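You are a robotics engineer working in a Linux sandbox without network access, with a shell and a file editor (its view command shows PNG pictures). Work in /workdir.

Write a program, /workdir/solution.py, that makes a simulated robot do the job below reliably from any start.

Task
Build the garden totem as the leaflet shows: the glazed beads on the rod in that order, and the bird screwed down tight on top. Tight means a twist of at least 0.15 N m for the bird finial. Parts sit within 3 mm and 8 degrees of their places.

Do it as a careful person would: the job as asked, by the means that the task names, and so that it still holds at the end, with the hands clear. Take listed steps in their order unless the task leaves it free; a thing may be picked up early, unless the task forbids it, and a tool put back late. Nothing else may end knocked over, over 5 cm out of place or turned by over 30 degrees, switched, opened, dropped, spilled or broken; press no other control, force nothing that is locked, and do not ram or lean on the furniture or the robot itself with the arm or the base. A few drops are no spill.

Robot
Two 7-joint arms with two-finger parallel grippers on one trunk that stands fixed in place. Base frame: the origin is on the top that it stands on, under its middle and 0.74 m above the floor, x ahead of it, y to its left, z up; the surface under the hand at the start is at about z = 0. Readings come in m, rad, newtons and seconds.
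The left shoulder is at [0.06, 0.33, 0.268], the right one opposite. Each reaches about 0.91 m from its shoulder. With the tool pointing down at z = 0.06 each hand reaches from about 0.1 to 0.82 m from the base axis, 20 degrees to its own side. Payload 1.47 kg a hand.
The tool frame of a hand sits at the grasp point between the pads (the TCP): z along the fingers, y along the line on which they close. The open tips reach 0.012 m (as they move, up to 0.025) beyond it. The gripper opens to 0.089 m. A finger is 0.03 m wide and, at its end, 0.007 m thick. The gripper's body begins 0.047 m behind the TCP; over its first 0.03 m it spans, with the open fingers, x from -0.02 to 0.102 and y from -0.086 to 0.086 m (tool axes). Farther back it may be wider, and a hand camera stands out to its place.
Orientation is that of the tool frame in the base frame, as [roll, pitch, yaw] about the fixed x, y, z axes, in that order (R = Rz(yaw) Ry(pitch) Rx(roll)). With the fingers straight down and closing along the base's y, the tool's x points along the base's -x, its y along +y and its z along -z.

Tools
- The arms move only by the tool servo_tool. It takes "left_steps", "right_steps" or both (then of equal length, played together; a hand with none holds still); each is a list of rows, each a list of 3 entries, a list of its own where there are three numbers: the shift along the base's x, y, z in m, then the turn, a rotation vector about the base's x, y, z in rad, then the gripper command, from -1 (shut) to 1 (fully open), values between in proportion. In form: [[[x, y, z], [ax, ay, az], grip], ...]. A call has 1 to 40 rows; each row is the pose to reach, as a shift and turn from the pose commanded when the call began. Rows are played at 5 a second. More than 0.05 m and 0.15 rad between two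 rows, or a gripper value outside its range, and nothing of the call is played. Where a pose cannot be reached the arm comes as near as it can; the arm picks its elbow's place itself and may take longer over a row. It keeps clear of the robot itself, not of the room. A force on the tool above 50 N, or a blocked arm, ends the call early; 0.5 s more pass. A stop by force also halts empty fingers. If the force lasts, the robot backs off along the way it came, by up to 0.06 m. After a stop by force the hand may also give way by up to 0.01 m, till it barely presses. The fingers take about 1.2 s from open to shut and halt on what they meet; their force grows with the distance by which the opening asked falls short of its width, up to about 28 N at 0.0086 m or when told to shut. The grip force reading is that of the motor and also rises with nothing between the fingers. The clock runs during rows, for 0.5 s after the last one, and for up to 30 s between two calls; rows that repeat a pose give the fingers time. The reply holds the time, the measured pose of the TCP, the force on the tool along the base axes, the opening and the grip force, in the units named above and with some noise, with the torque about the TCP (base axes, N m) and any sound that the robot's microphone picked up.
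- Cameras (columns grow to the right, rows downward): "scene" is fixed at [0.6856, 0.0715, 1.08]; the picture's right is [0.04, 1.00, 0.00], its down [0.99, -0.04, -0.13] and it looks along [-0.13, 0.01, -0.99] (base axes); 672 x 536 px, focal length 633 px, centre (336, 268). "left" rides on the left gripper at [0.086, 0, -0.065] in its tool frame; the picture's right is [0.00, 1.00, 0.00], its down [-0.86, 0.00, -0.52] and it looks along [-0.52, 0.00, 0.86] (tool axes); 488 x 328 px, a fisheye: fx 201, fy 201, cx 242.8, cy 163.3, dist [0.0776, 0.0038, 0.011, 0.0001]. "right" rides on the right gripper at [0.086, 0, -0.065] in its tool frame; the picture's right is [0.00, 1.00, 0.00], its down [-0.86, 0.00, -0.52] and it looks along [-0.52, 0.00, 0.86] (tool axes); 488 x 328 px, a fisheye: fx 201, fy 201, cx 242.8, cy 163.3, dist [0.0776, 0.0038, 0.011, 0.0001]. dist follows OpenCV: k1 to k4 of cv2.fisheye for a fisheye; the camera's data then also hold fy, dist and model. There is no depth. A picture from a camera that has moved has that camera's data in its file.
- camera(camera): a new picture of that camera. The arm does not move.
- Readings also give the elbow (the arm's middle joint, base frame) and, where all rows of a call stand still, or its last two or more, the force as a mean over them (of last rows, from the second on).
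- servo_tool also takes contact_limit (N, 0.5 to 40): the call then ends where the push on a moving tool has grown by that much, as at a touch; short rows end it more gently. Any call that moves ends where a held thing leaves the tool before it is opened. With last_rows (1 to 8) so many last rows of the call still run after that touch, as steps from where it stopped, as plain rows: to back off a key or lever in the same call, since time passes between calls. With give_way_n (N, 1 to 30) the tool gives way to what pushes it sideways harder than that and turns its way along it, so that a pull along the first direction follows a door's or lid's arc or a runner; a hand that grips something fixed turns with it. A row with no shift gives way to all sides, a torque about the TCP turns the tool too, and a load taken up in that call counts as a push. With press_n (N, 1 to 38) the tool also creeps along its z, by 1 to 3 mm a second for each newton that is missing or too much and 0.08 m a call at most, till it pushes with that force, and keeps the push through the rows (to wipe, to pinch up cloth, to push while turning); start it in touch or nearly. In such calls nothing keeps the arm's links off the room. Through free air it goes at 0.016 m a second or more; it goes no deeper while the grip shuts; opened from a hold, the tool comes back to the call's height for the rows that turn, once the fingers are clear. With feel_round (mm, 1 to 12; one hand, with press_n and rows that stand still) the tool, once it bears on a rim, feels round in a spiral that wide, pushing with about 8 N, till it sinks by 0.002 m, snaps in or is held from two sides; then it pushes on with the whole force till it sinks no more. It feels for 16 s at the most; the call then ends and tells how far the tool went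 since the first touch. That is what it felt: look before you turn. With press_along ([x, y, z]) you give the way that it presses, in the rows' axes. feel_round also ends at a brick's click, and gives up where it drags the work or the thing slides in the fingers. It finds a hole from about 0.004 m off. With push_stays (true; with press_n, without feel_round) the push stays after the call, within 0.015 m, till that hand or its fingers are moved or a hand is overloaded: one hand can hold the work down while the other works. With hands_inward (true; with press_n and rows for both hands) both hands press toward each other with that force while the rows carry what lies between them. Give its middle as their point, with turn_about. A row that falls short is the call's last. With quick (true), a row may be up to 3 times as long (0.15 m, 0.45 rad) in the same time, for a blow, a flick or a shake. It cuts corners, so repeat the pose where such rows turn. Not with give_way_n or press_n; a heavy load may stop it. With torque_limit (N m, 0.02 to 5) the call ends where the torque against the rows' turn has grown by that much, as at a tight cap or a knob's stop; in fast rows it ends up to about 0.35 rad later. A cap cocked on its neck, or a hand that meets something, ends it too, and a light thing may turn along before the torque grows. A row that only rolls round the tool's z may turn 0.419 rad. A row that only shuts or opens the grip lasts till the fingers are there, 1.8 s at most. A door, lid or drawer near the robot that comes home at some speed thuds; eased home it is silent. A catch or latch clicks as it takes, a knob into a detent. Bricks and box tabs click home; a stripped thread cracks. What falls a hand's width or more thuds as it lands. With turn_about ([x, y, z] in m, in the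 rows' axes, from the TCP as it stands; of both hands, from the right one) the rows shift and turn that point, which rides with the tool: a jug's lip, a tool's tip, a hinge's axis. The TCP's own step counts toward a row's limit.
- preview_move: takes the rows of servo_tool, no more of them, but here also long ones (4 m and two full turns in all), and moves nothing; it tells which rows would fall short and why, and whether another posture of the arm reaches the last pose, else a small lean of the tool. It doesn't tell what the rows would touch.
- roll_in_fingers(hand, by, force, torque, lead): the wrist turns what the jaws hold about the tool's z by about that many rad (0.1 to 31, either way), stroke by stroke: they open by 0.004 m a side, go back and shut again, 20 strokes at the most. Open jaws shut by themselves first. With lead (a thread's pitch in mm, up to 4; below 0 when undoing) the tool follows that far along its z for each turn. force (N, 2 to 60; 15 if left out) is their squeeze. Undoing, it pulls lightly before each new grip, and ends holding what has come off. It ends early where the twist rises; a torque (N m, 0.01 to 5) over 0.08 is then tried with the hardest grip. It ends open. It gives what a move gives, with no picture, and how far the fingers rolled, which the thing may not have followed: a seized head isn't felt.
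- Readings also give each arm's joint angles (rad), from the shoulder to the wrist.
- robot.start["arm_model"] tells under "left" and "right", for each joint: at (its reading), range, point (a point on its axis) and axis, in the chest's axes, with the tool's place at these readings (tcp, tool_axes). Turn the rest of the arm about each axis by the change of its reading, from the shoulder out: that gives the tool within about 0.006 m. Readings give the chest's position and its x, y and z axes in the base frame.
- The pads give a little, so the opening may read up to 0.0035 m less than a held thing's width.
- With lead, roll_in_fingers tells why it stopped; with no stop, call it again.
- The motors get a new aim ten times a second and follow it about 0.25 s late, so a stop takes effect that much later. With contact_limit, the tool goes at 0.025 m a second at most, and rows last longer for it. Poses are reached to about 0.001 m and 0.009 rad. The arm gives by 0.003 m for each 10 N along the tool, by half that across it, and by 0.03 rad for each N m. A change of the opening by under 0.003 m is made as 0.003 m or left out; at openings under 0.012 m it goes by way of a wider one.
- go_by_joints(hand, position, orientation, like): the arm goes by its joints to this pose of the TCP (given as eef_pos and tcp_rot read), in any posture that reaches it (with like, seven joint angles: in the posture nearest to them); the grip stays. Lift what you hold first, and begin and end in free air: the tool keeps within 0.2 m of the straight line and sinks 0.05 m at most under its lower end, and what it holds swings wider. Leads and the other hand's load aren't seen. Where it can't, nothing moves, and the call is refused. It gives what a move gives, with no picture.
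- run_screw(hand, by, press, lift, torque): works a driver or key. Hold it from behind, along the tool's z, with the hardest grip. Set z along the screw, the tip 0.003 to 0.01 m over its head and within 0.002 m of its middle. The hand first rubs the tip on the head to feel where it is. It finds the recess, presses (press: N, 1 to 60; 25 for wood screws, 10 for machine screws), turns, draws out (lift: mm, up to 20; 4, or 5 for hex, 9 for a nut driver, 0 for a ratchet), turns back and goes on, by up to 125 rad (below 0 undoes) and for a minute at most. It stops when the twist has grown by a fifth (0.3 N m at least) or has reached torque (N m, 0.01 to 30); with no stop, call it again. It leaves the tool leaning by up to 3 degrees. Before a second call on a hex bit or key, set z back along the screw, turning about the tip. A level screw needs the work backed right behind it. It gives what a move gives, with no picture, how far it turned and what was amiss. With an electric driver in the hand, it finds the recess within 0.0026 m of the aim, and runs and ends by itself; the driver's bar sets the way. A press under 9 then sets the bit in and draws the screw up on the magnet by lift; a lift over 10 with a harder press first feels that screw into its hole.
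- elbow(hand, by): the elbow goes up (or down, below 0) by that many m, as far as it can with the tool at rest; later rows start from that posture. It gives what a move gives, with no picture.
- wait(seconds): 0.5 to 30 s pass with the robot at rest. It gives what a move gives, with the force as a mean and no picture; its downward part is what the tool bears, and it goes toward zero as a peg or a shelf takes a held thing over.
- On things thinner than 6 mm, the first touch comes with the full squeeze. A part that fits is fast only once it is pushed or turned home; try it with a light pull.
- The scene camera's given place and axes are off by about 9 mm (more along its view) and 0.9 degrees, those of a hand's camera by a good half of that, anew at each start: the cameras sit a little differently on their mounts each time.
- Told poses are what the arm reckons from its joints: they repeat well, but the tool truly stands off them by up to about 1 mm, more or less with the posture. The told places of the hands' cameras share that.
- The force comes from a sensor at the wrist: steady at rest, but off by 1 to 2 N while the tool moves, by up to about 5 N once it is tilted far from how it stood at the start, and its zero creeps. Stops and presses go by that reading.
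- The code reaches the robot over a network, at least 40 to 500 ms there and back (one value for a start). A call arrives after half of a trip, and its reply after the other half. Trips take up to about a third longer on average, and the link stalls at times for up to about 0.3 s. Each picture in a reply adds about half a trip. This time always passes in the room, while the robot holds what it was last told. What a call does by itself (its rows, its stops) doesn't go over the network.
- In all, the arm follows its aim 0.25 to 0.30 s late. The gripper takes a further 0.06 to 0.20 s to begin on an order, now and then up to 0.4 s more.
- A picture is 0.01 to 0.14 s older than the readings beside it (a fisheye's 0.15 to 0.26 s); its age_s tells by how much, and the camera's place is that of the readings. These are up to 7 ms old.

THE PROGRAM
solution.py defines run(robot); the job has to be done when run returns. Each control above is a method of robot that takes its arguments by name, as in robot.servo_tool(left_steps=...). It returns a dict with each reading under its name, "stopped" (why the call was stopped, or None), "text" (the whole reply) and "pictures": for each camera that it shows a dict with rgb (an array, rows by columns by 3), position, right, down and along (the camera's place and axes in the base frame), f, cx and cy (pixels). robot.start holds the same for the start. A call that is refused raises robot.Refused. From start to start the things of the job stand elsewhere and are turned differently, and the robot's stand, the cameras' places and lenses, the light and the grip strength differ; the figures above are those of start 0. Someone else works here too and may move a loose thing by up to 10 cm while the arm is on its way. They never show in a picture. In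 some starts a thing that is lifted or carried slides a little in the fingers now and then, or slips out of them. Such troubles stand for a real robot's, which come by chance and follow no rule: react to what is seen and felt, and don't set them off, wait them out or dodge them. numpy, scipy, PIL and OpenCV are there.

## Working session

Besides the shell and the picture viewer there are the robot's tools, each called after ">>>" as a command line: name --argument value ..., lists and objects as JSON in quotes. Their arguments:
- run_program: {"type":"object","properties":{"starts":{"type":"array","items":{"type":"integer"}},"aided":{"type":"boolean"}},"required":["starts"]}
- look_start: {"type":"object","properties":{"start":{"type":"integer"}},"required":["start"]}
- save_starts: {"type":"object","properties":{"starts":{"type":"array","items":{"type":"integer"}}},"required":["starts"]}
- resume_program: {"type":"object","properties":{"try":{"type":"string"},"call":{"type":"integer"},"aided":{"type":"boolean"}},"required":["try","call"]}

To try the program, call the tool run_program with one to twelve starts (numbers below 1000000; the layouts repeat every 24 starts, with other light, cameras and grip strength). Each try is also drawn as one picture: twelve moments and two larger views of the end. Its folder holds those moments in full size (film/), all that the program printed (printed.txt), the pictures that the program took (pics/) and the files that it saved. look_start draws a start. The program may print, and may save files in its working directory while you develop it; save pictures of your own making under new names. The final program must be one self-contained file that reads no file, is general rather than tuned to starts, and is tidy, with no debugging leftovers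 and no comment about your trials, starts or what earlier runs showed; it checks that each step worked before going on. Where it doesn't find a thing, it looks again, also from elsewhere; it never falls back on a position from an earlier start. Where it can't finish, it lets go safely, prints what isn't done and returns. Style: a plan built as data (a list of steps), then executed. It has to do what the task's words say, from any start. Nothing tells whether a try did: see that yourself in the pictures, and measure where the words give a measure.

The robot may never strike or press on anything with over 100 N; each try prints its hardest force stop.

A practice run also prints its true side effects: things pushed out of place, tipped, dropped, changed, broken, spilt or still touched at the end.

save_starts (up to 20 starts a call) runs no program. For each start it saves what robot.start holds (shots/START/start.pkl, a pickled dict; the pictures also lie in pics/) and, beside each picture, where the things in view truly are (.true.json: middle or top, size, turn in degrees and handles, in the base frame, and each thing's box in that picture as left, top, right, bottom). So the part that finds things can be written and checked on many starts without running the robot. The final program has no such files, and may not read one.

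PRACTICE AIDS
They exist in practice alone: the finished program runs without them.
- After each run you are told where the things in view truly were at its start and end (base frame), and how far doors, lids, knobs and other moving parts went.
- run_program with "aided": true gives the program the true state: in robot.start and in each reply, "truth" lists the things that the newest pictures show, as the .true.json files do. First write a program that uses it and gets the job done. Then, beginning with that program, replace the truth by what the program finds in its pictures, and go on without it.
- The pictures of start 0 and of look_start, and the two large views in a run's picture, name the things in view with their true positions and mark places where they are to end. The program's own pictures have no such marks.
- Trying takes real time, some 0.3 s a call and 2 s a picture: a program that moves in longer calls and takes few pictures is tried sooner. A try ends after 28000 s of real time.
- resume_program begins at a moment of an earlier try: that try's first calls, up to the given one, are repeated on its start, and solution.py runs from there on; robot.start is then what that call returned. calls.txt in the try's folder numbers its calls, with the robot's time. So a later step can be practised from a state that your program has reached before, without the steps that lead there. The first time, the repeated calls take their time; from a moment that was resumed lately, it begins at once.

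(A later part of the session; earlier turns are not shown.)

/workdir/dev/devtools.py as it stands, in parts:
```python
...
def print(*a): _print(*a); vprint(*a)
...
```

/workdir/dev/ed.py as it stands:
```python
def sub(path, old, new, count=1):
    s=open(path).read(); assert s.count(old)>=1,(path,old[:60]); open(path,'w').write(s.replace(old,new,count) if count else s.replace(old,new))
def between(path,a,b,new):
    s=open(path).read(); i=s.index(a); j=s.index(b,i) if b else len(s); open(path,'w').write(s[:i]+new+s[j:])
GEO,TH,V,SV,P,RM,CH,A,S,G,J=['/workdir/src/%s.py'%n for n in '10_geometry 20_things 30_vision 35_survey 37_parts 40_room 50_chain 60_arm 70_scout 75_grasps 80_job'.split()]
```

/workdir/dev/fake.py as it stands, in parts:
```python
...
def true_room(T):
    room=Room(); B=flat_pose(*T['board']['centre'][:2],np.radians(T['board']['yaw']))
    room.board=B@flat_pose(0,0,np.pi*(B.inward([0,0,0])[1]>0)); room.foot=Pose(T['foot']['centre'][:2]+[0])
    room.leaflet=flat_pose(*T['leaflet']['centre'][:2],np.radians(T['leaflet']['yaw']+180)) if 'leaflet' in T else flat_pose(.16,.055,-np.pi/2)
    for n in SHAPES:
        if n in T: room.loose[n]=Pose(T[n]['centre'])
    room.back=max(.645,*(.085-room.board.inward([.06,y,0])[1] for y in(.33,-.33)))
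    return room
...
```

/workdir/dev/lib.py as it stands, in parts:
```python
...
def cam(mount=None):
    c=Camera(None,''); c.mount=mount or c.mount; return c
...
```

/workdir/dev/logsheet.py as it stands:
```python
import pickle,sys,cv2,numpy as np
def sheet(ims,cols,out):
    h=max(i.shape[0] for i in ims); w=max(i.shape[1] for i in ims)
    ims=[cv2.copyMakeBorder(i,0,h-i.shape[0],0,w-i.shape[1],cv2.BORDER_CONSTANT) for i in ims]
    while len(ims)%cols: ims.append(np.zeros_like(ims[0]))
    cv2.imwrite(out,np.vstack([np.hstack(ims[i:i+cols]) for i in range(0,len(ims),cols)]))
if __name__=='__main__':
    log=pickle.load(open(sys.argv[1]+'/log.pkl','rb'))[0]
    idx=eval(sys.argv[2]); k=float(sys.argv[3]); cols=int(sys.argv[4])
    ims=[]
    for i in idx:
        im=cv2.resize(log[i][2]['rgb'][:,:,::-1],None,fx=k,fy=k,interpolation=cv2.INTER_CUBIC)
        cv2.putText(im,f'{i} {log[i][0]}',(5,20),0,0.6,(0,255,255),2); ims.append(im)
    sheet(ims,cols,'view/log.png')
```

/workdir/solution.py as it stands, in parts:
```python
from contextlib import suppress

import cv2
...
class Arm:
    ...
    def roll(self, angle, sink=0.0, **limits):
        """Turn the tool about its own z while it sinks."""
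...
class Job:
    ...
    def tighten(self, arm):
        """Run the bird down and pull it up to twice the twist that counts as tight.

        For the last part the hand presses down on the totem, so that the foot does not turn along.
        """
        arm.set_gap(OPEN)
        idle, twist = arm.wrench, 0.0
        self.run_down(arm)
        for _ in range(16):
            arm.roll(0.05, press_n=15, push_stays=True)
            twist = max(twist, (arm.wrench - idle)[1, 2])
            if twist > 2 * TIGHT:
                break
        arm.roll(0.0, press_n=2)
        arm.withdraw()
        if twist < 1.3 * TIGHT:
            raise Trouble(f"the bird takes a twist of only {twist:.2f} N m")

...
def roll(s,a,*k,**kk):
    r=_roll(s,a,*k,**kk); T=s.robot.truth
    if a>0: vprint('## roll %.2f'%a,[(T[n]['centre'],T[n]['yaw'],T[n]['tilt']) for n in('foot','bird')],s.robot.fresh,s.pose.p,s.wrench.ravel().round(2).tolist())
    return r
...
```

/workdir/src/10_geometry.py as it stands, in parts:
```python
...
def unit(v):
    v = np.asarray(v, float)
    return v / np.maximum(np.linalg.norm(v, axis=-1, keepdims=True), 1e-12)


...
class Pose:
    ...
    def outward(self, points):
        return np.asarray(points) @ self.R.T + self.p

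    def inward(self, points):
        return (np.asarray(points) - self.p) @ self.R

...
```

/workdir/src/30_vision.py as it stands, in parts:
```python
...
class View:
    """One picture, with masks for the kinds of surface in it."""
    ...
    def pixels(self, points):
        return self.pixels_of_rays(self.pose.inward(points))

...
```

View /workdir/view/cmp.png

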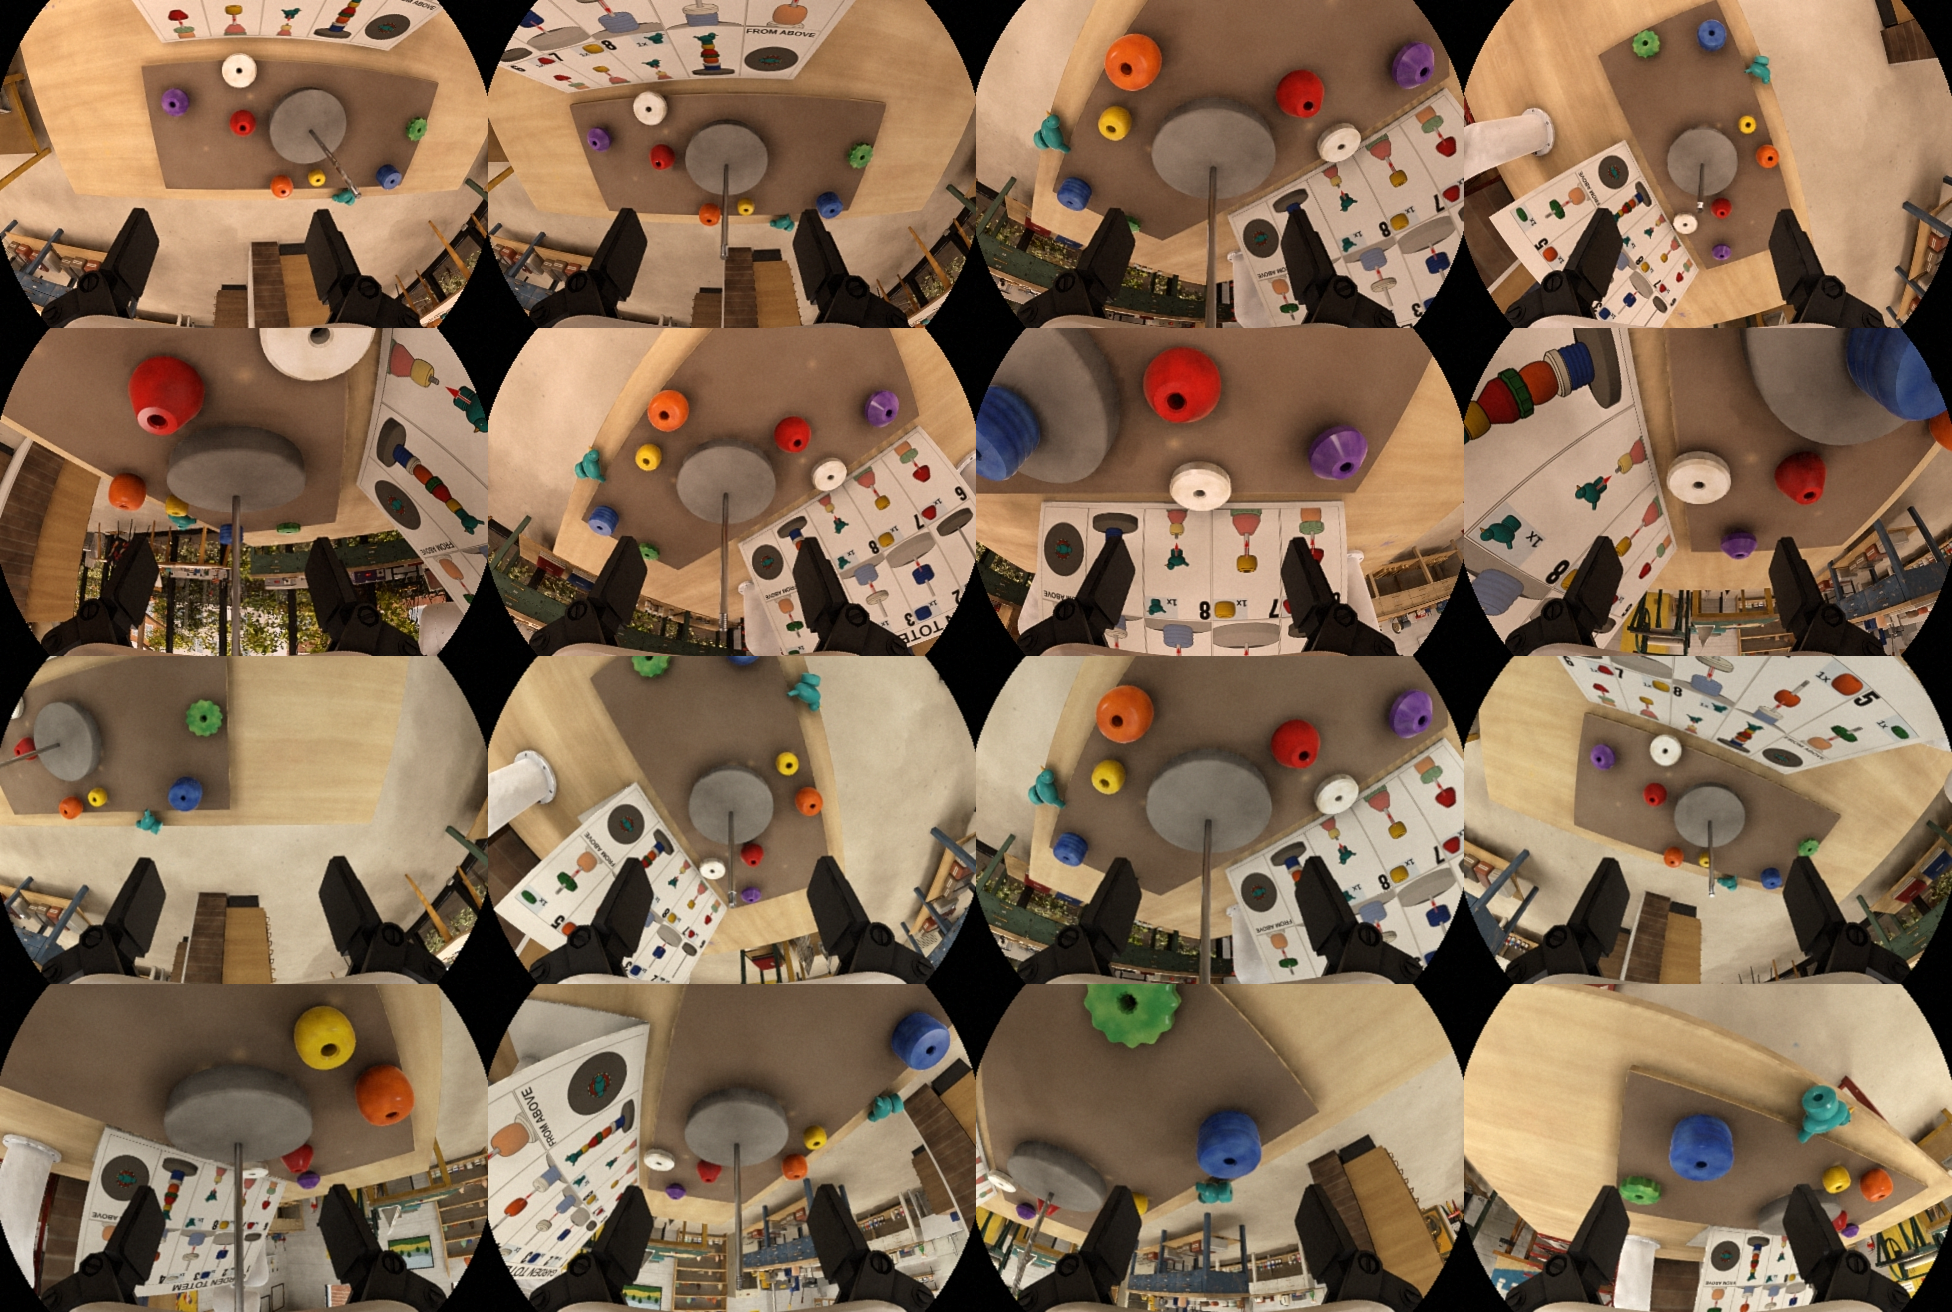

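```bash
cd /workdir && cat > dev/t_leaf.py <<'EOF'
import sys; exec(open('dev/lib.py').read()); exec(open('dev/fake.py').read())
found=[]
for f in sorted(glob.glob('runs/02[56]*/log.pkl')):
    log,T,calls,S=pickle.load(open(f,'rb'))
    for e in log:
        if e[1]=='scene' or 'leaflet' not in e[4] or 'board' not in e[4]: continue
        L=true_room(e[4]).leaflet; c=L.inward(e[2]['position']); mid=L.outward([np.clip(c[0],-.2,.2),-.05,.12])
        if abs(c[0])>.25 and c[1]<0.05 and unit(mid-e[2]['position'])@e[2]['along']>.6: found.append((c[1],f,e[2],L))
found.sort(key=lambda x:x[0]); ims=[]
for _,f,p,L in found[:60:10]:
    v=View(p,cam()); im=v.rgb[:,:,::-1].copy()
    for x in(-.21,.21):
        tri=np.array([[x,.0965,0],[x,-.0435,.265],[x,-.0965,0],[x,.0965,0]])
        for a,b in zip(tri,tri[1:]):
            for q in v.pixels(L.outward(np.linspace(a,b,25))): cv2.circle(im,tuple(np.round(q).astype(int).tolist()),1,(255,0,255),-1)
    ims.append(im)
print(len(found)); ims+= [ims[0]*0]*(6-len(ims)); cv2.imwrite('view/cmp.png',np.vstack([np.hstack(ims[:3]),np.hstack(ims[3:])]))
EOF
OMP_NUM_THREADS=1 python dev/t_leaf.py
```

```text
8
```

View /workdir/view/cmp.png

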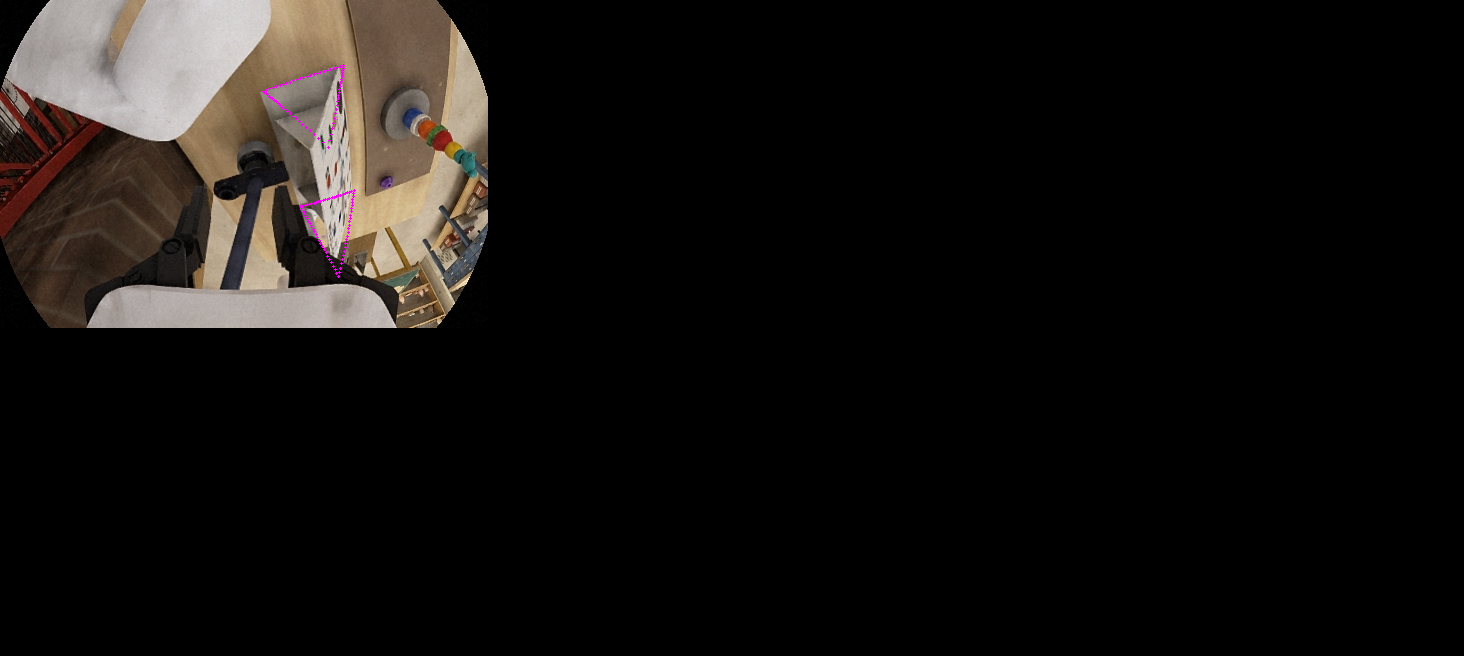

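```bash
cd /workdir && cat > dev/t_moved.py <<'EOF'
import sys,pickle,glob,numpy as np
for f in sorted(glob.glob(f'runs/{sys.argv[1]}*/log.pkl')):
    log,T,calls,S=pickle.load(open(f,'rb')); out=f.split('/')[1]
    for n in('leaflet','foot','lozenge','board'):
        a=next(e[4][n] for e in log if n in e[4]); b=T[n]
        d=np.linalg.norm(np.subtract(a['centre'],b['centre']))*1e3; y=(b['yaw']-a['yaw']+180)%360-180
        if d>0.5 or abs(y)>0.5: out+=f' | {n} {d:.0f} mm {y:.0f} deg'
    print(out)
EOF
python dev/t_moved.py "02[56]"
```

```text
025_start122 | foot 1 mm 0 deg
025_start124 | foot 1 mm 0 deg
025_start126 | foot 1 mm 0 deg
025_start129
025_start131 | foot 1 mm 1 deg
025_start132 | foot 1 mm 0 deg
025_start135 | foot 1 mm 0 deg
025_start137 | foot 1 mm 0 deg
025_start138 | foot 1 mm 0 deg
025_start139 | foot 1 mm 0 deg
025_start141 | leaflet 44 mm -1 deg | foot 1 mm 0 deg
025_start142 | foot 1 mm 0 deg
026_start144
026_start145 | foot 1 mm 0 deg
026_start147 | foot 1 mm 0 deg
026_start149
026_start151 | foot 1 mm 0 deg
026_start152 | foot 1 mm 0 deg
026_start154 | foot 1 mm 0 deg
026_start157 | foot 1 mm 0 deg
026_start158 | foot 1 mm 0 deg
026_start160 | foot 1 mm -1 deg
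026_start164 | foot 1 mm 0 deg
026_start167 | foot 1 mm 0 deg
```

```bash
cd /workdir && for s in 144 160 145; do echo "== $s"; grep -n "press\|roll" runs/026_start$s/log.txt | tail -3 | cut -c1-200; tail -40 runs/026_start$s/log.txt | cut -c1-190 | head -32; done
```

```text
== 144
529:## roll 0.05 [([0.435, 0.04, 0.12], 90.0, 0), ([0.436, 0.04, 0.242], 100.0, 0)] True [0.4356 0.0396 0.2574] [-4.3, -2.3, 13.8, -0.08, 0.02, 0.22]
531:## roll 0.05 [([0.435, 0.04, 0.12], 90.0, 0), ([0.436, 0.04, 0.242], 100.0, 0)] True [0.4354 0.0399 0.2571] [-5.4, -1.7, 14.9, -0.05, -0.02, 0.2]
533:## roll 0.05 [([0.435, 0.04, 0.12], 90.0, 0), ([0.436, 0.04, 0.242], 99.0, 0)] True [0.4352 0.0401 0.2569] [-5.2, -1.8, 14.3, -0.07, -0.14, 0.26]
   [388] servo r t=800.0 p=[0.4353, 0.0397, 0.2587] F=[-4.1, -1.7, 14.2] T=[-0.2, 0.09, 0.18] gap=0.0275 g=27.3   
## roll 0.05 [([0.435, 0.04, 0.12], 90.0, 0), ([0.435, 0.04, 0.242], 118.0, 0)] True [0.4353 0.0397 0.2587] [-4.1, -1.7, 14.2, -0.2, 0.09, 0.18]
   [389] servo r t=801.4 p=[0.4353, 0.0397, 0.2586] F=[-4.2, -2.1, 14.3] T=[-0.17, 0.08, 0.19] gap=0.0275 g=28.2   
## roll 0.05 [([0.435, 0.04, 0.12], 90.0, 0), ([0.435, 0.04, 0.242], 115.0, 0)] True [0.4353 0.0397 0.2586] [-4.2, -2.1, 14.3, -0.17, 0.08, 0.19]
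   [390] servo r t=802.7 p=[0.4354, 0.0397, 0.2586] F=[-5.5, -2.6, 15.5] T=[-0.14, -0.07, 0.24] gap=0.0275 g=28.1   
## roll 0.05 [([0.435, 0.04, 0.12], 90.0, 0), ([0.435, 0.04, 0.242], 112.0, 0)] True [0.4354 0.0397 0.2586] [-5.5, -2.6, 15.5, -0.14, -0.07, 0.24]
   [391] servo r t=804.0 p=[0.4354, 0.0398, 0.2585] F=[-5.5, -2.4, 15.4] T=[-0.14, -0.01, 0.21] gap=0.0275 g=27.6   
## roll 0.05 [([0.435, 0.04, 0.12], 90.0, 0), ([0.435, 0.04, 0.242], 110.0, 0)] True [0.4354 0.0398 0.2585] [-5.5, -2.4, 15.4, -0.14, -0.01, 0.21]
   [392] servo r t=805.4 p=[0.4354, 0.0398, 0.2584] F=[-5.0, -1.6, 14.1] T=[-0.13, 0.02, 0.23] gap=0.0275 g=28.4   
## roll 0.05 [([0.435, 0.04, 0.12], 90.0, 0), ([0.435, 0.04, 0.242], 108.0, 0)] True [0.4354 0.0398 0.2584] [-5.0, -1.6, 14.1, -0.13, 0.02, 0.23]
   [393] servo r t=806.7 p=[0.4355, 0.0397, 0.2583] F=[-5.8, -1.9, 14.5] T=[-0.09, -0.03, 0.22] gap=0.0275 g=27.2   
## roll 0.05 [([0.435, 0.04, 0.12], 90.0, 0), ([0.435, 0.04, 0.242], 105.0, 0)] True [0.4355 0.0397 0.2583] [-5.8, -1.9, 14.5, -0.09, -0.03, 0.22]
   [394] servo r t=808.1 p=[0.4356, 0.0395, 0.2579] F=[-5.3, -2.6, 15.5] T=[-0.09, 0.02, 0.26] gap=0.0275 g=27.8   
## roll 0.05 [([0.435, 0.04, 0.12], 90.0, 0), ([0.435, 0.04, 0.242], 103.0, 0)] True [0.4356 0.0395 0.2579] [-5.3, -2.6, 15.5, -0.09, 0.02, 0.26]
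   [395] servo r t=809.4 p=[0.4357, 0.0395, 0.2578] F=[-4.9, -2.9, 15.3] T=[-0.11, 0.0, 0.26] gap=0.0275 g=28.4   
## roll 0.05 [([0.435, 0.04, 0.12], 90.0, 0), ([0.436, 0.04, 0.242], 101.0, 0)] True [0.4357 0.0395 0.2578] [-4.9, -2.9, 15.3, -0.11, 0.0, 0.26]
   [396] servo r t=810.8 p=[0.4356, 0.0396, 0.2574] F=[-4.3, -2.3, 13.8] T=[-0.08, 0.02, 0.22] gap=0.0275 g=28.0   
## roll 0.05 [([0.435, 0.04, 0.12], 90.0, 0), ([0.436, 0.04, 0.242], 100.0, 0)] True [0.4356 0.0396 0.2574] [-4.3, -2.3, 13.8, -0.08, 0.02, 0.22]
   [397] servo r t=812.1 p=[0.4354, 0.0399, 0.2571] F=[-5.4, -1.7, 14.9] T=[-0.05, -0.02, 0.2] gap=0.0275 g=28.7   
## roll 0.05 [([0.435, 0.04, 0.12], 90.0, 0), ([0.436, 0.04, 0.242], 100.0, 0)] True [0.4354 0.0399 0.2571] [-5.4, -1.7, 14.9, -0.05, -0.02, 0.2]
   [398] servo r t=813.5 p=[0.4352, 0.0401, 0.2569] F=[-5.2, -1.8, 14.3] T=[-0.07, -0.14, 0.26] gap=0.0275 g=27.4   
## roll 0.05 [([0.435, 0.04, 0.12], 90.0, 0), ([0.436, 0.04, 0.242], 99.0, 0)] True [0.4352 0.0401 0.2569] [-5.2, -1.8, 14.3, -0.07, -0.14, 0.26]
   [399] servo r t=814.8 p=[0.4351, 0.0402, 0.2569] F=[-1.8, -0.8, 3.4] T=[-0.04, -0.25, 0.25] gap=0.0275 g=28.2   
   [400] servo r t=817.0 p=[0.4356, 0.0393, 0.2561] F=[-0.7, 0.5, 0.6] T=[-0.09, -0.11, 0.03] gap=0.0884 g=0.1   
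   [401] servo r t=821.6 p=[0.4344, 0.0403, 0.3439] F=[-0.9, 0.5, 0.6] T=[-0.08, -0.12, 0.03] gap=0.0884 g=0.1   
>> confirm bird t=822 call 401
   [402] go_by r t=823.5 p=[0.3421, -0.6139, 0.3798] F=[-0.7, 0.5, 0.7] T=[-0.09, -0.09, 0.04] gap=0.0884 g=0.0 [-1.9  -0.44  0.86  1.85  0.33  1.59  2.03] dq=0.06 
   [403] go_by l t=825.3 p=[0.342, 0.5002, 0.3879] F=[-0.2, -0.3, 0.3] T=[0.06, -0.05, 0.02] gap=0.0435 g=0.0 [ 1.27  0.38 -2.15  1.72  0.3   2.    1.95] dq=0.02 
   [404] go_by l t=827.4 p=[0.4687, 0.1213, 0.3322] F=[0.1, -0.8, 0.0] T=[0.14, 0.01, -0.01] gap=0.0435 g=0.1 [ 1.81 -0.47 -1.35  1.89  0.1   1.32  1.63] dq=0.06 
   [405] servo l t=828.6 p=[0.4687, 0.1216, 0.332] F=[0.1, -0.8, 0.0] T=[0.13, 0.0, 0.0] gap=0.0435 g=0.1   
   [406] pic 53 left confirm bird
   [407] go_by l t=832.0 p=[0.3994, 0.0433, 0.343] F=[-0.1, -1.1, 0.6] T=[0.14, 0.0, 0.03] gap=0.0435 g=0.0 [ 2.06 -0.24 -1.13  1.8  -0.38  1.52  0.  ] dq=0.09 
== 160
556:## roll 0.05 [([0.436, -0.009, 0.12], 90.0, 0), ([0.436, -0.01, 0.242], 88.0, 0)] True [ 0.4356 -0.009   0.2567] [-3.5, -3.6, 14.4, 0.0, -0.04, 0.24]
558:## roll 0.05 [([0.436, -0.009, 0.12], 90.0, 0), ([0.436, -0.009, 0.242], 86.0, 0)] True [ 0.4357 -0.0085  0.2566] [-4.4, -4.3, 15.1, 0.05, 0.04, 0.23]
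560:## roll 0.05 [([0.436, -0.009, 0.12], 89.0, 0), ([0.436, -0.009, 0.242], 84.0, 0)] True [ 0.4357 -0.0085  0.2564] [-3.3, -2.9, 13.8, 0.03, -0.05, 0.34]
   [412] servo r t=947.0 p=[0.4355, -0.0105, 0.2588] F=[-5.4, -6.0, 16.2] T=[-0.07, 0.27, 0.15] gap=0.0276 g=28.5   
## roll 0.05 [([0.435, -0.01, 0.12], 90.0, 0), ([0.435, -0.01, 0.242], 104.0, 0)] True [ 0.4355 -0.0105  0.2588] [-5.4, -6.0, 16.2, -0.07, 0.27, 0.15]
   [413] servo r t=948.6 p=[0.4355, -0.0103, 0.2588] F=[-5.8, -5.6, 14.7] T=[-0.1, 0.16, 0.18] gap=0.0276 g=27.8   
## roll 0.05 [([0.435, -0.01, 0.12], 90.0, 0), ([0.435, -0.01, 0.242], 101.0, 0)] True [ 0.4355 -0.0103  0.2588] [-5.8, -5.6, 14.7, -0.1, 0.16, 0.18]
   [414] servo r t=950.1 p=[0.4355, -0.0102, 0.2588] F=[-5.8, -5.7, 14.3] T=[-0.06, -0.02, 0.21] gap=0.0276 g=27.8   
## roll 0.05 [([0.435, -0.01, 0.12], 90.0, 0), ([0.436, -0.01, 0.242], 98.0, 0)] True [ 0.4355 -0.0102  0.2588] [-5.8, -5.7, 14.3, -0.06, -0.02, 0.21]
   [415] servo r t=951.7 p=[0.4356, -0.0101, 0.2586] F=[-6.2, -6.0, 14.5] T=[-0.03, -0.07, 0.22] gap=0.0276 g=28.0   
## roll 0.05 [([0.435, -0.01, 0.12], 90.0, 0), ([0.436, -0.01, 0.242], 96.0, 0)] True [ 0.4356 -0.0101  0.2586] [-6.2, -6.0, 14.5, -0.03, -0.07, 0.22]
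   [416] servo r t=953.4 p=[0.4355, -0.0098, 0.2585] F=[-4.5, -5.5, 15.5] T=[-0.11, 0.04, 0.22] gap=0.0276 g=28.0   
## roll 0.05 [([0.435, -0.01, 0.12], 90.0, 0), ([0.436, -0.01, 0.242], 94.0, 0)] True [ 0.4355 -0.0098  0.2585] [-4.5, -5.5, 15.5, -0.11, 0.04, 0.22]
   [417] servo r t=954.9 p=[0.4356, -0.0097, 0.2584] F=[-3.9, -5.4, 14.0] T=[-0.05, -0.01, 0.25] gap=0.0276 g=27.8   
## roll 0.05 [([0.435, -0.009, 0.12], 90.0, 0), ([0.436, -0.01, 0.242], 91.0, 0)] True [ 0.4356 -0.0097  0.2584] [-3.9, -5.4, 14.0, -0.05, -0.01, 0.25]
   [418] servo r t=956.4 p=[0.4356, -0.0095, 0.2583] F=[-4.0, -5.1, 14.7] T=[-0.09, 0.02, 0.27] gap=0.0276 g=28.2   
## roll 0.05 [([0.436, -0.009, 0.12], 90.0, 0), ([0.436, -0.01, 0.242], 89.0, 0)] True [ 0.4356 -0.0095  0.2583] [-4.0, -5.1, 14.7, -0.09, 0.02, 0.27]
   [419] servo r t=957.9 p=[0.4356, -0.0093, 0.258] F=[-3.2, -3.6, 12.9] T=[-0.02, -0.04, 0.29] gap=0.0276 g=28.0   
## roll 0.05 [([0.436, -0.009, 0.12], 90.0, 0), ([0.436, -0.01, 0.242], 88.0, 0)] True [ 0.4356 -0.0093  0.258 ] [-3.2, -3.6, 12.9, -0.02, -0.04, 0.29]
   [420] servo r t=959.5 p=[0.4356, -0.0092, 0.2572] F=[-4.2, -3.5, 14.3] T=[-0.02, 0.05, 0.17] gap=0.0276 g=28.0   
## roll 0.05 [([0.436, -0.009, 0.12], 90.0, 0), ([0.436, -0.01, 0.242], 88.0, 0)] True [ 0.4356 -0.0092  0.2572] [-4.2, -3.5, 14.3, -0.02, 0.05, 0.17]
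   [421] servo r t=961.0 p=[0.4356, -0.009, 0.2567] F=[-3.5, -3.6, 14.4] T=[0.0, -0.04, 0.24] gap=0.0276 g=27.1   
## roll 0.05 [([0.436, -0.009, 0.12], 90.0, 0), ([0.436, -0.01, 0.242], 88.0, 0)] True [ 0.4356 -0.009   0.2567] [-3.5, -3.6, 14.4, 0.0, -0.04, 0.24]
   [422] servo r t=962.5 p=[0.4357, -0.0085, 0.2566] F=[-4.4, -4.3, 15.1] T=[0.05, 0.04, 0.23] gap=0.0276 g=28.1   
## roll 0.05 [([0.436, -0.009, 0.12], 90.0, 0), ([0.436, -0.009, 0.242], 86.0, 0)] True [ 0.4357 -0.0085  0.2566] [-4.4, -4.3, 15.1, 0.05, 0.04, 0.23]
   [423] servo r t=964.1 p=[0.4357, -0.0085, 0.2564] F=[-3.3, -2.9, 13.8] T=[0.03, -0.05, 0.34] gap=0.0276 g=27.7   
## roll 0.05 [([0.436, -0.009, 0.12], 89.0, 0), ([0.436, -0.009, 0.242], 84.0, 0)] True [ 0.4357 -0.0085  0.2564] [-3.3, -2.9, 13.8, 0.03, -0.05, 0.34]
   [424] servo r t=965.6 p=[0.4356, -0.0084, 0.2564] F=[0.7, 2.2, 2.3] T=[0.13, -0.2, 0.26] gap=0.0276 g=27.2   
   [425] servo r t=968.1 p=[0.4351, -0.0102, 0.2543] F=[0.1, -0.2, -0.2] T=[0.03, -0.01, 0.0] gap=0.0883 g=0.2   
   [426] servo r t=973.0 p=[0.4346, -0.0095, 0.3432] F=[0.1, -0.2, -0.1] T=[0.01, 0.0, 0.0] gap=0.0883 g=0.1   
>> confirm bird t=973 call 426
   [427] go_by r t=975.0 p=[0.3583, 0.0656, 0.3404] F=[-0.2, 0.2, 0.8] T=[0.01, -0.05, 0.0] gap=0.0883 g=0.1 [ 0.9   0.38  0.15  1.21 -0.22  1.88 -0.94] dq=0.02 
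   [428] go_by r t=976.4 p=[0.4023, 0.0714, 0.3316] F=[-0.4, -0.1, 0.7] T=[0.04, -0.05, 0.03] gap=0.0883 g=0.2 [ 1.09  0.48 -0.02  1.14 -0.43  1.87 -0.95] dq=0.04 
   [429] servo r t=977.7 p=[0.4019, 0.0716, 0.3316] F=[-0.3, -0.4, 0.5] T=[0.06, -0.04, 0.03] gap=0.0883 g=0.0   
   [430] pic 56 right confirm bird
== 145
533:## roll 0.05 [([0.436, -0.009, 0.12], 90.0, 0), ([0.436, -0.01, 0.242], 88.0, 0)] True [ 0.4353 -0.0097  0.2564] [-3.1, -2.8, 15.0, -0.03, 0.12, 0.22]
535:## roll 0.05 [([0.436, -0.009, 0.12], 90.0, 0), ([0.436, -0.01, 0.242], 86.0, 0)] True [ 0.4354 -0.0095  0.2562] [-3.3, -2.6, 15.3, -0.01, 0.16, 0.26]
537:## roll 0.05 [([0.436, -0.009, 0.12], 90.0, 0), ([0.436, -0.01, 0.242], 84.0, 0)] True [ 0.4355 -0.0094  0.256 ] [-3.2, -2.4, 15.2, -0.03, 0.09, 0.32]
   [399] servo r t=815.0 p=[0.4354, -0.0104, 0.2586] F=[-5.9, -5.3, 16.8] T=[-0.18, 0.32, 0.13] gap=0.0276 g=27.7   
## roll 0.05 [([0.435, -0.01, 0.12], 90.0, 0), ([0.435, -0.01, 0.242], 103.0, 0)] True [ 0.4354 -0.0104  0.2586] [-5.9, -5.3, 16.8, -0.18, 0.32, 0.13]
   [400] servo r t=816.4 p=[0.4354, -0.0102, 0.2585] F=[-5.3, -4.8, 14.1] T=[-0.09, 0.15, 0.19] gap=0.0276 g=28.0   
## roll 0.05 [([0.435, -0.01, 0.12], 90.0, 0), ([0.436, -0.01, 0.242], 100.0, 0)] True [ 0.4354 -0.0102  0.2585] [-5.3, -4.8, 14.1, -0.09, 0.15, 0.19]
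   [401] servo r t=817.7 p=[0.4354, -0.0102, 0.2584] F=[-5.3, -4.6, 14.6] T=[-0.15, 0.23, 0.21] gap=0.0276 g=28.1   
## roll 0.05 [([0.435, -0.01, 0.12], 90.0, 0), ([0.436, -0.01, 0.242], 98.0, 0)] True [ 0.4354 -0.0102  0.2584] [-5.3, -4.6, 14.6, -0.15, 0.23, 0.21]
   [402] servo r t=819.0 p=[0.4354, -0.01, 0.2584] F=[-5.3, -4.8, 14.3] T=[-0.12, 0.13, 0.21] gap=0.0276 g=28.0   
## roll 0.05 [([0.435, -0.01, 0.12], 90.0, 0), ([0.436, -0.01, 0.242], 95.0, 0)] True [ 0.4354 -0.01    0.2584] [-5.3, -4.8, 14.3, -0.12, 0.13, 0.21]
   [403] servo r t=820.3 p=[0.4354, -0.01, 0.2581] F=[-5.2, -5.0, 14.8] T=[-0.1, 0.15, 0.23] gap=0.0276 g=28.0   
## roll 0.05 [([0.436, -0.01, 0.12], 90.0, 0), ([0.436, -0.01, 0.242], 93.0, 0)] True [ 0.4354 -0.01    0.2581] [-5.2, -5.0, 14.8, -0.1, 0.15, 0.23]
   [404] servo r t=821.7 p=[0.4353, -0.0099, 0.2579] F=[-5.3, -4.6, 14.7] T=[-0.13, 0.2, 0.23] gap=0.0276 g=27.6   
## roll 0.05 [([0.436, -0.01, 0.12], 90.0, 0), ([0.436, -0.01, 0.242], 91.0, 0)] True [ 0.4353 -0.0099  0.2579] [-5.3, -4.6, 14.7, -0.13, 0.2, 0.23]
   [405] servo r t=823.0 p=[0.4354, -0.0098, 0.2577] F=[-5.3, -5.0, 16.2] T=[-0.12, 0.13, 0.21] gap=0.0276 g=28.3   
## roll 0.05 [([0.436, -0.009, 0.12], 90.0, 0), ([0.436, -0.01, 0.242], 89.0, 0)] True [ 0.4354 -0.0098  0.2577] [-5.3, -5.0, 16.2, -0.12, 0.13, 0.21]
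   [406] servo r t=824.4 p=[0.4353, -0.0098, 0.2575] F=[-2.6, -2.7, 14.4] T=[-0.07, 0.2, 0.24] gap=0.0276 g=27.6   
## roll 0.05 [([0.436, -0.009, 0.12], 90.0, 0), ([0.436, -0.01, 0.242], 88.0, 0)] True [ 0.4353 -0.0098  0.2575] [-2.6, -2.7, 14.4, -0.07, 0.2, 0.24]
   [407] servo r t=825.7 p=[0.4353, -0.0098, 0.2569] F=[-3.3, -2.6, 15.0] T=[-0.02, 0.13, 0.13] gap=0.0276 g=27.8   
## roll 0.05 [([0.436, -0.009, 0.12], 90.0, 0), ([0.436, -0.01, 0.242], 88.0, 0)] True [ 0.4353 -0.0098  0.2569] [-3.3, -2.6, 15.0, -0.02, 0.13, 0.13]
   [408] servo r t=827.0 p=[0.4353, -0.0097, 0.2564] F=[-3.1, -2.8, 15.0] T=[-0.03, 0.12, 0.22] gap=0.0276 g=27.7   
## roll 0.05 [([0.436, -0.009, 0.12], 90.0, 0), ([0.436, -0.01, 0.242], 88.0, 0)] True [ 0.4353 -0.0097  0.2564] [-3.1, -2.8, 15.0, -0.03, 0.12, 0.22]
   [409] servo r t=828.3 p=[0.4354, -0.0095, 0.2562] F=[-3.3, -2.6, 15.3] T=[-0.01, 0.16, 0.26] gap=0.0276 g=27.7   
## roll 0.05 [([0.436, -0.009, 0.12], 90.0, 0), ([0.436, -0.01, 0.242], 86.0, 0)] True [ 0.4354 -0.0095  0.2562] [-3.3, -2.6, 15.3, -0.01, 0.16, 0.26]
   [410] servo r t=829.7 p=[0.4355, -0.0094, 0.256] F=[-3.2, -2.4, 15.2] T=[-0.03, 0.09, 0.32] gap=0.0276 g=28.2   
## roll 0.05 [([0.436, -0.009, 0.12], 90.0, 0), ([0.436, -0.01, 0.242], 84.0, 0)] True [ 0.4355 -0.0094  0.256 ] [-3.2, -2.4, 15.2, -0.03, 0.09, 0.32]
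   [411] servo r t=831.0 p=[0.4353, -0.0093, 0.256] F=[1.6, 2.1, 3.0] T=[0.03, -0.07, 0.23] gap=0.0276 g=28.3   
   [412] servo r t=833.3 p=[0.435, -0.0104, 0.2547] F=[0.5, 0.5, 0.3] T=[-0.1, 0.06, 0.0] gap=0.0887 g=0.2   
   [413] servo r t=838.0 p=[0.4348, -0.0096, 0.3416] F=[0.6, 0.2, 0.0] T=[-0.03, 0.09, 0.01] gap=0.0887 g=0.0   
>> confirm bird t=838 call 413
   [414] go_by r t=840.6 p=[0.3478, -0.0105, 0.3312] F=[0.5, 0.3, 0.0] T=[-0.05, 0.08, -0.03] gap=0.0887 g=0.1 [ 1.78 -0.49 -0.57  2.24 -0.84  1.24 -1.65] dq=0.07 
   [415] servo r t=841.8 p=[0.3479, -0.0104, 0.3316] F=[0.8, 0.5, 0.2] T=[-0.07, 0.13, -0.03] gap=0.0887 g=0.1   
   [416] pic 53 right confirm bird
   [417] go_by r t=844.8 p=[0.3848, -0.0338, 0.3555] F=[0.3, 0.1, 0.2] T=[-0.03, 0.05, 0.01] gap=0.0887 g=0.1 [ 2.01 -0.34 -1.08  1.81 -0.26  1.49 -0.31] dq=0.02 
```

```bash
cd /workdir && python - <<'EOF'
exec(open('dev/ed.py').read())
sub(J,"        for _ in range(16):\n            arm.roll(0.05","        for _ in range(20):\n            arm.roll(0.05")
sub(GEO,"from contextlib import suppress\n",'''"""Builds the garden totem: six glazed beads on the rod in the leaflet's order, and the bird screwed down on top.

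The things are found by their colours and placed by fitting their outlines to pictures from the hand cameras, which are
first calibrated on the totem's foot. Every move is checked against a model of the room. The hole of each part is found
by feel. The plan is a list of steps (see build_plan); each step checks its result and is tried again if need be.
"""
from contextlib import suppress
''')
EOF
cat dev/mk.sh; dev/mk.sh; awk 'length>120{print FILENAME":"FNR": "length}' src/*.py
python - <<'EOF'
import ast,re
src=open('/workdir/solution.py').read(); t=ast.parse(src)
names=set()
for n in ast.walk(t):
    if isinstance(n,(ast.FunctionDef,ast.ClassDef)): names.add(n.name)
    if isinstance(n,ast.Name) and isinstance(n.ctx,ast.Store): names.add(n.id)
    if isinstance(n,ast.Attribute) and isinstance(n.ctx,ast.Store): names.add(n.attr)
    if isinstance(n,ast.arg): names.add(n.arg)
    if isinstance(n,ast.alias): names.add(n.asname or n.name)
loads={n.id for n in ast.walk(t) if isinstance(n,ast.Name) and isinstance(n.ctx,ast.Load)}|{n.attr for n in ast.walk(t) if isinstance(n,ast.Attribute) and isinstance(n.ctx,ast.Load)}
print('unused',sorted(names-loads))
for f in ast.walk(t):
    if isinstance(f,ast.FunctionDef):
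        st={n.id for n in ast.walk(f) if isinstance(n,ast.Name) and isinstance(n.ctx,ast.Store)}|{a.arg for a in f.args.args}
        ld={n.id for n in ast.walk(f) if isinstance(n,ast.Name) and isinstance(n.ctx,ast.Load)}
        if st-ld-{'_'}: print(f.name,st-ld-{'_'})
EOF
python -m pyflakes solution.py 2>&1 | head
```

```text
#!/bin/bash
# mk.sh tail...: build solution.py from src plus dev tails
cd /workdir; cat src/*.py "$@" > solution.py; python3 -m py_compile solution.py
src/30_vision.py:82: 123
src/40_room.py:57: 122
src/60_arm.py:44: 121
src/75_grasps.py:77: 123
src/75_grasps.py:83: 122
src/75_grasps.py:182: 121
unused ['_', '__init__', '__matmul__', 'run']
sample {'self'}
close_on {'self'}
python3.13: No module named pyflakes
```

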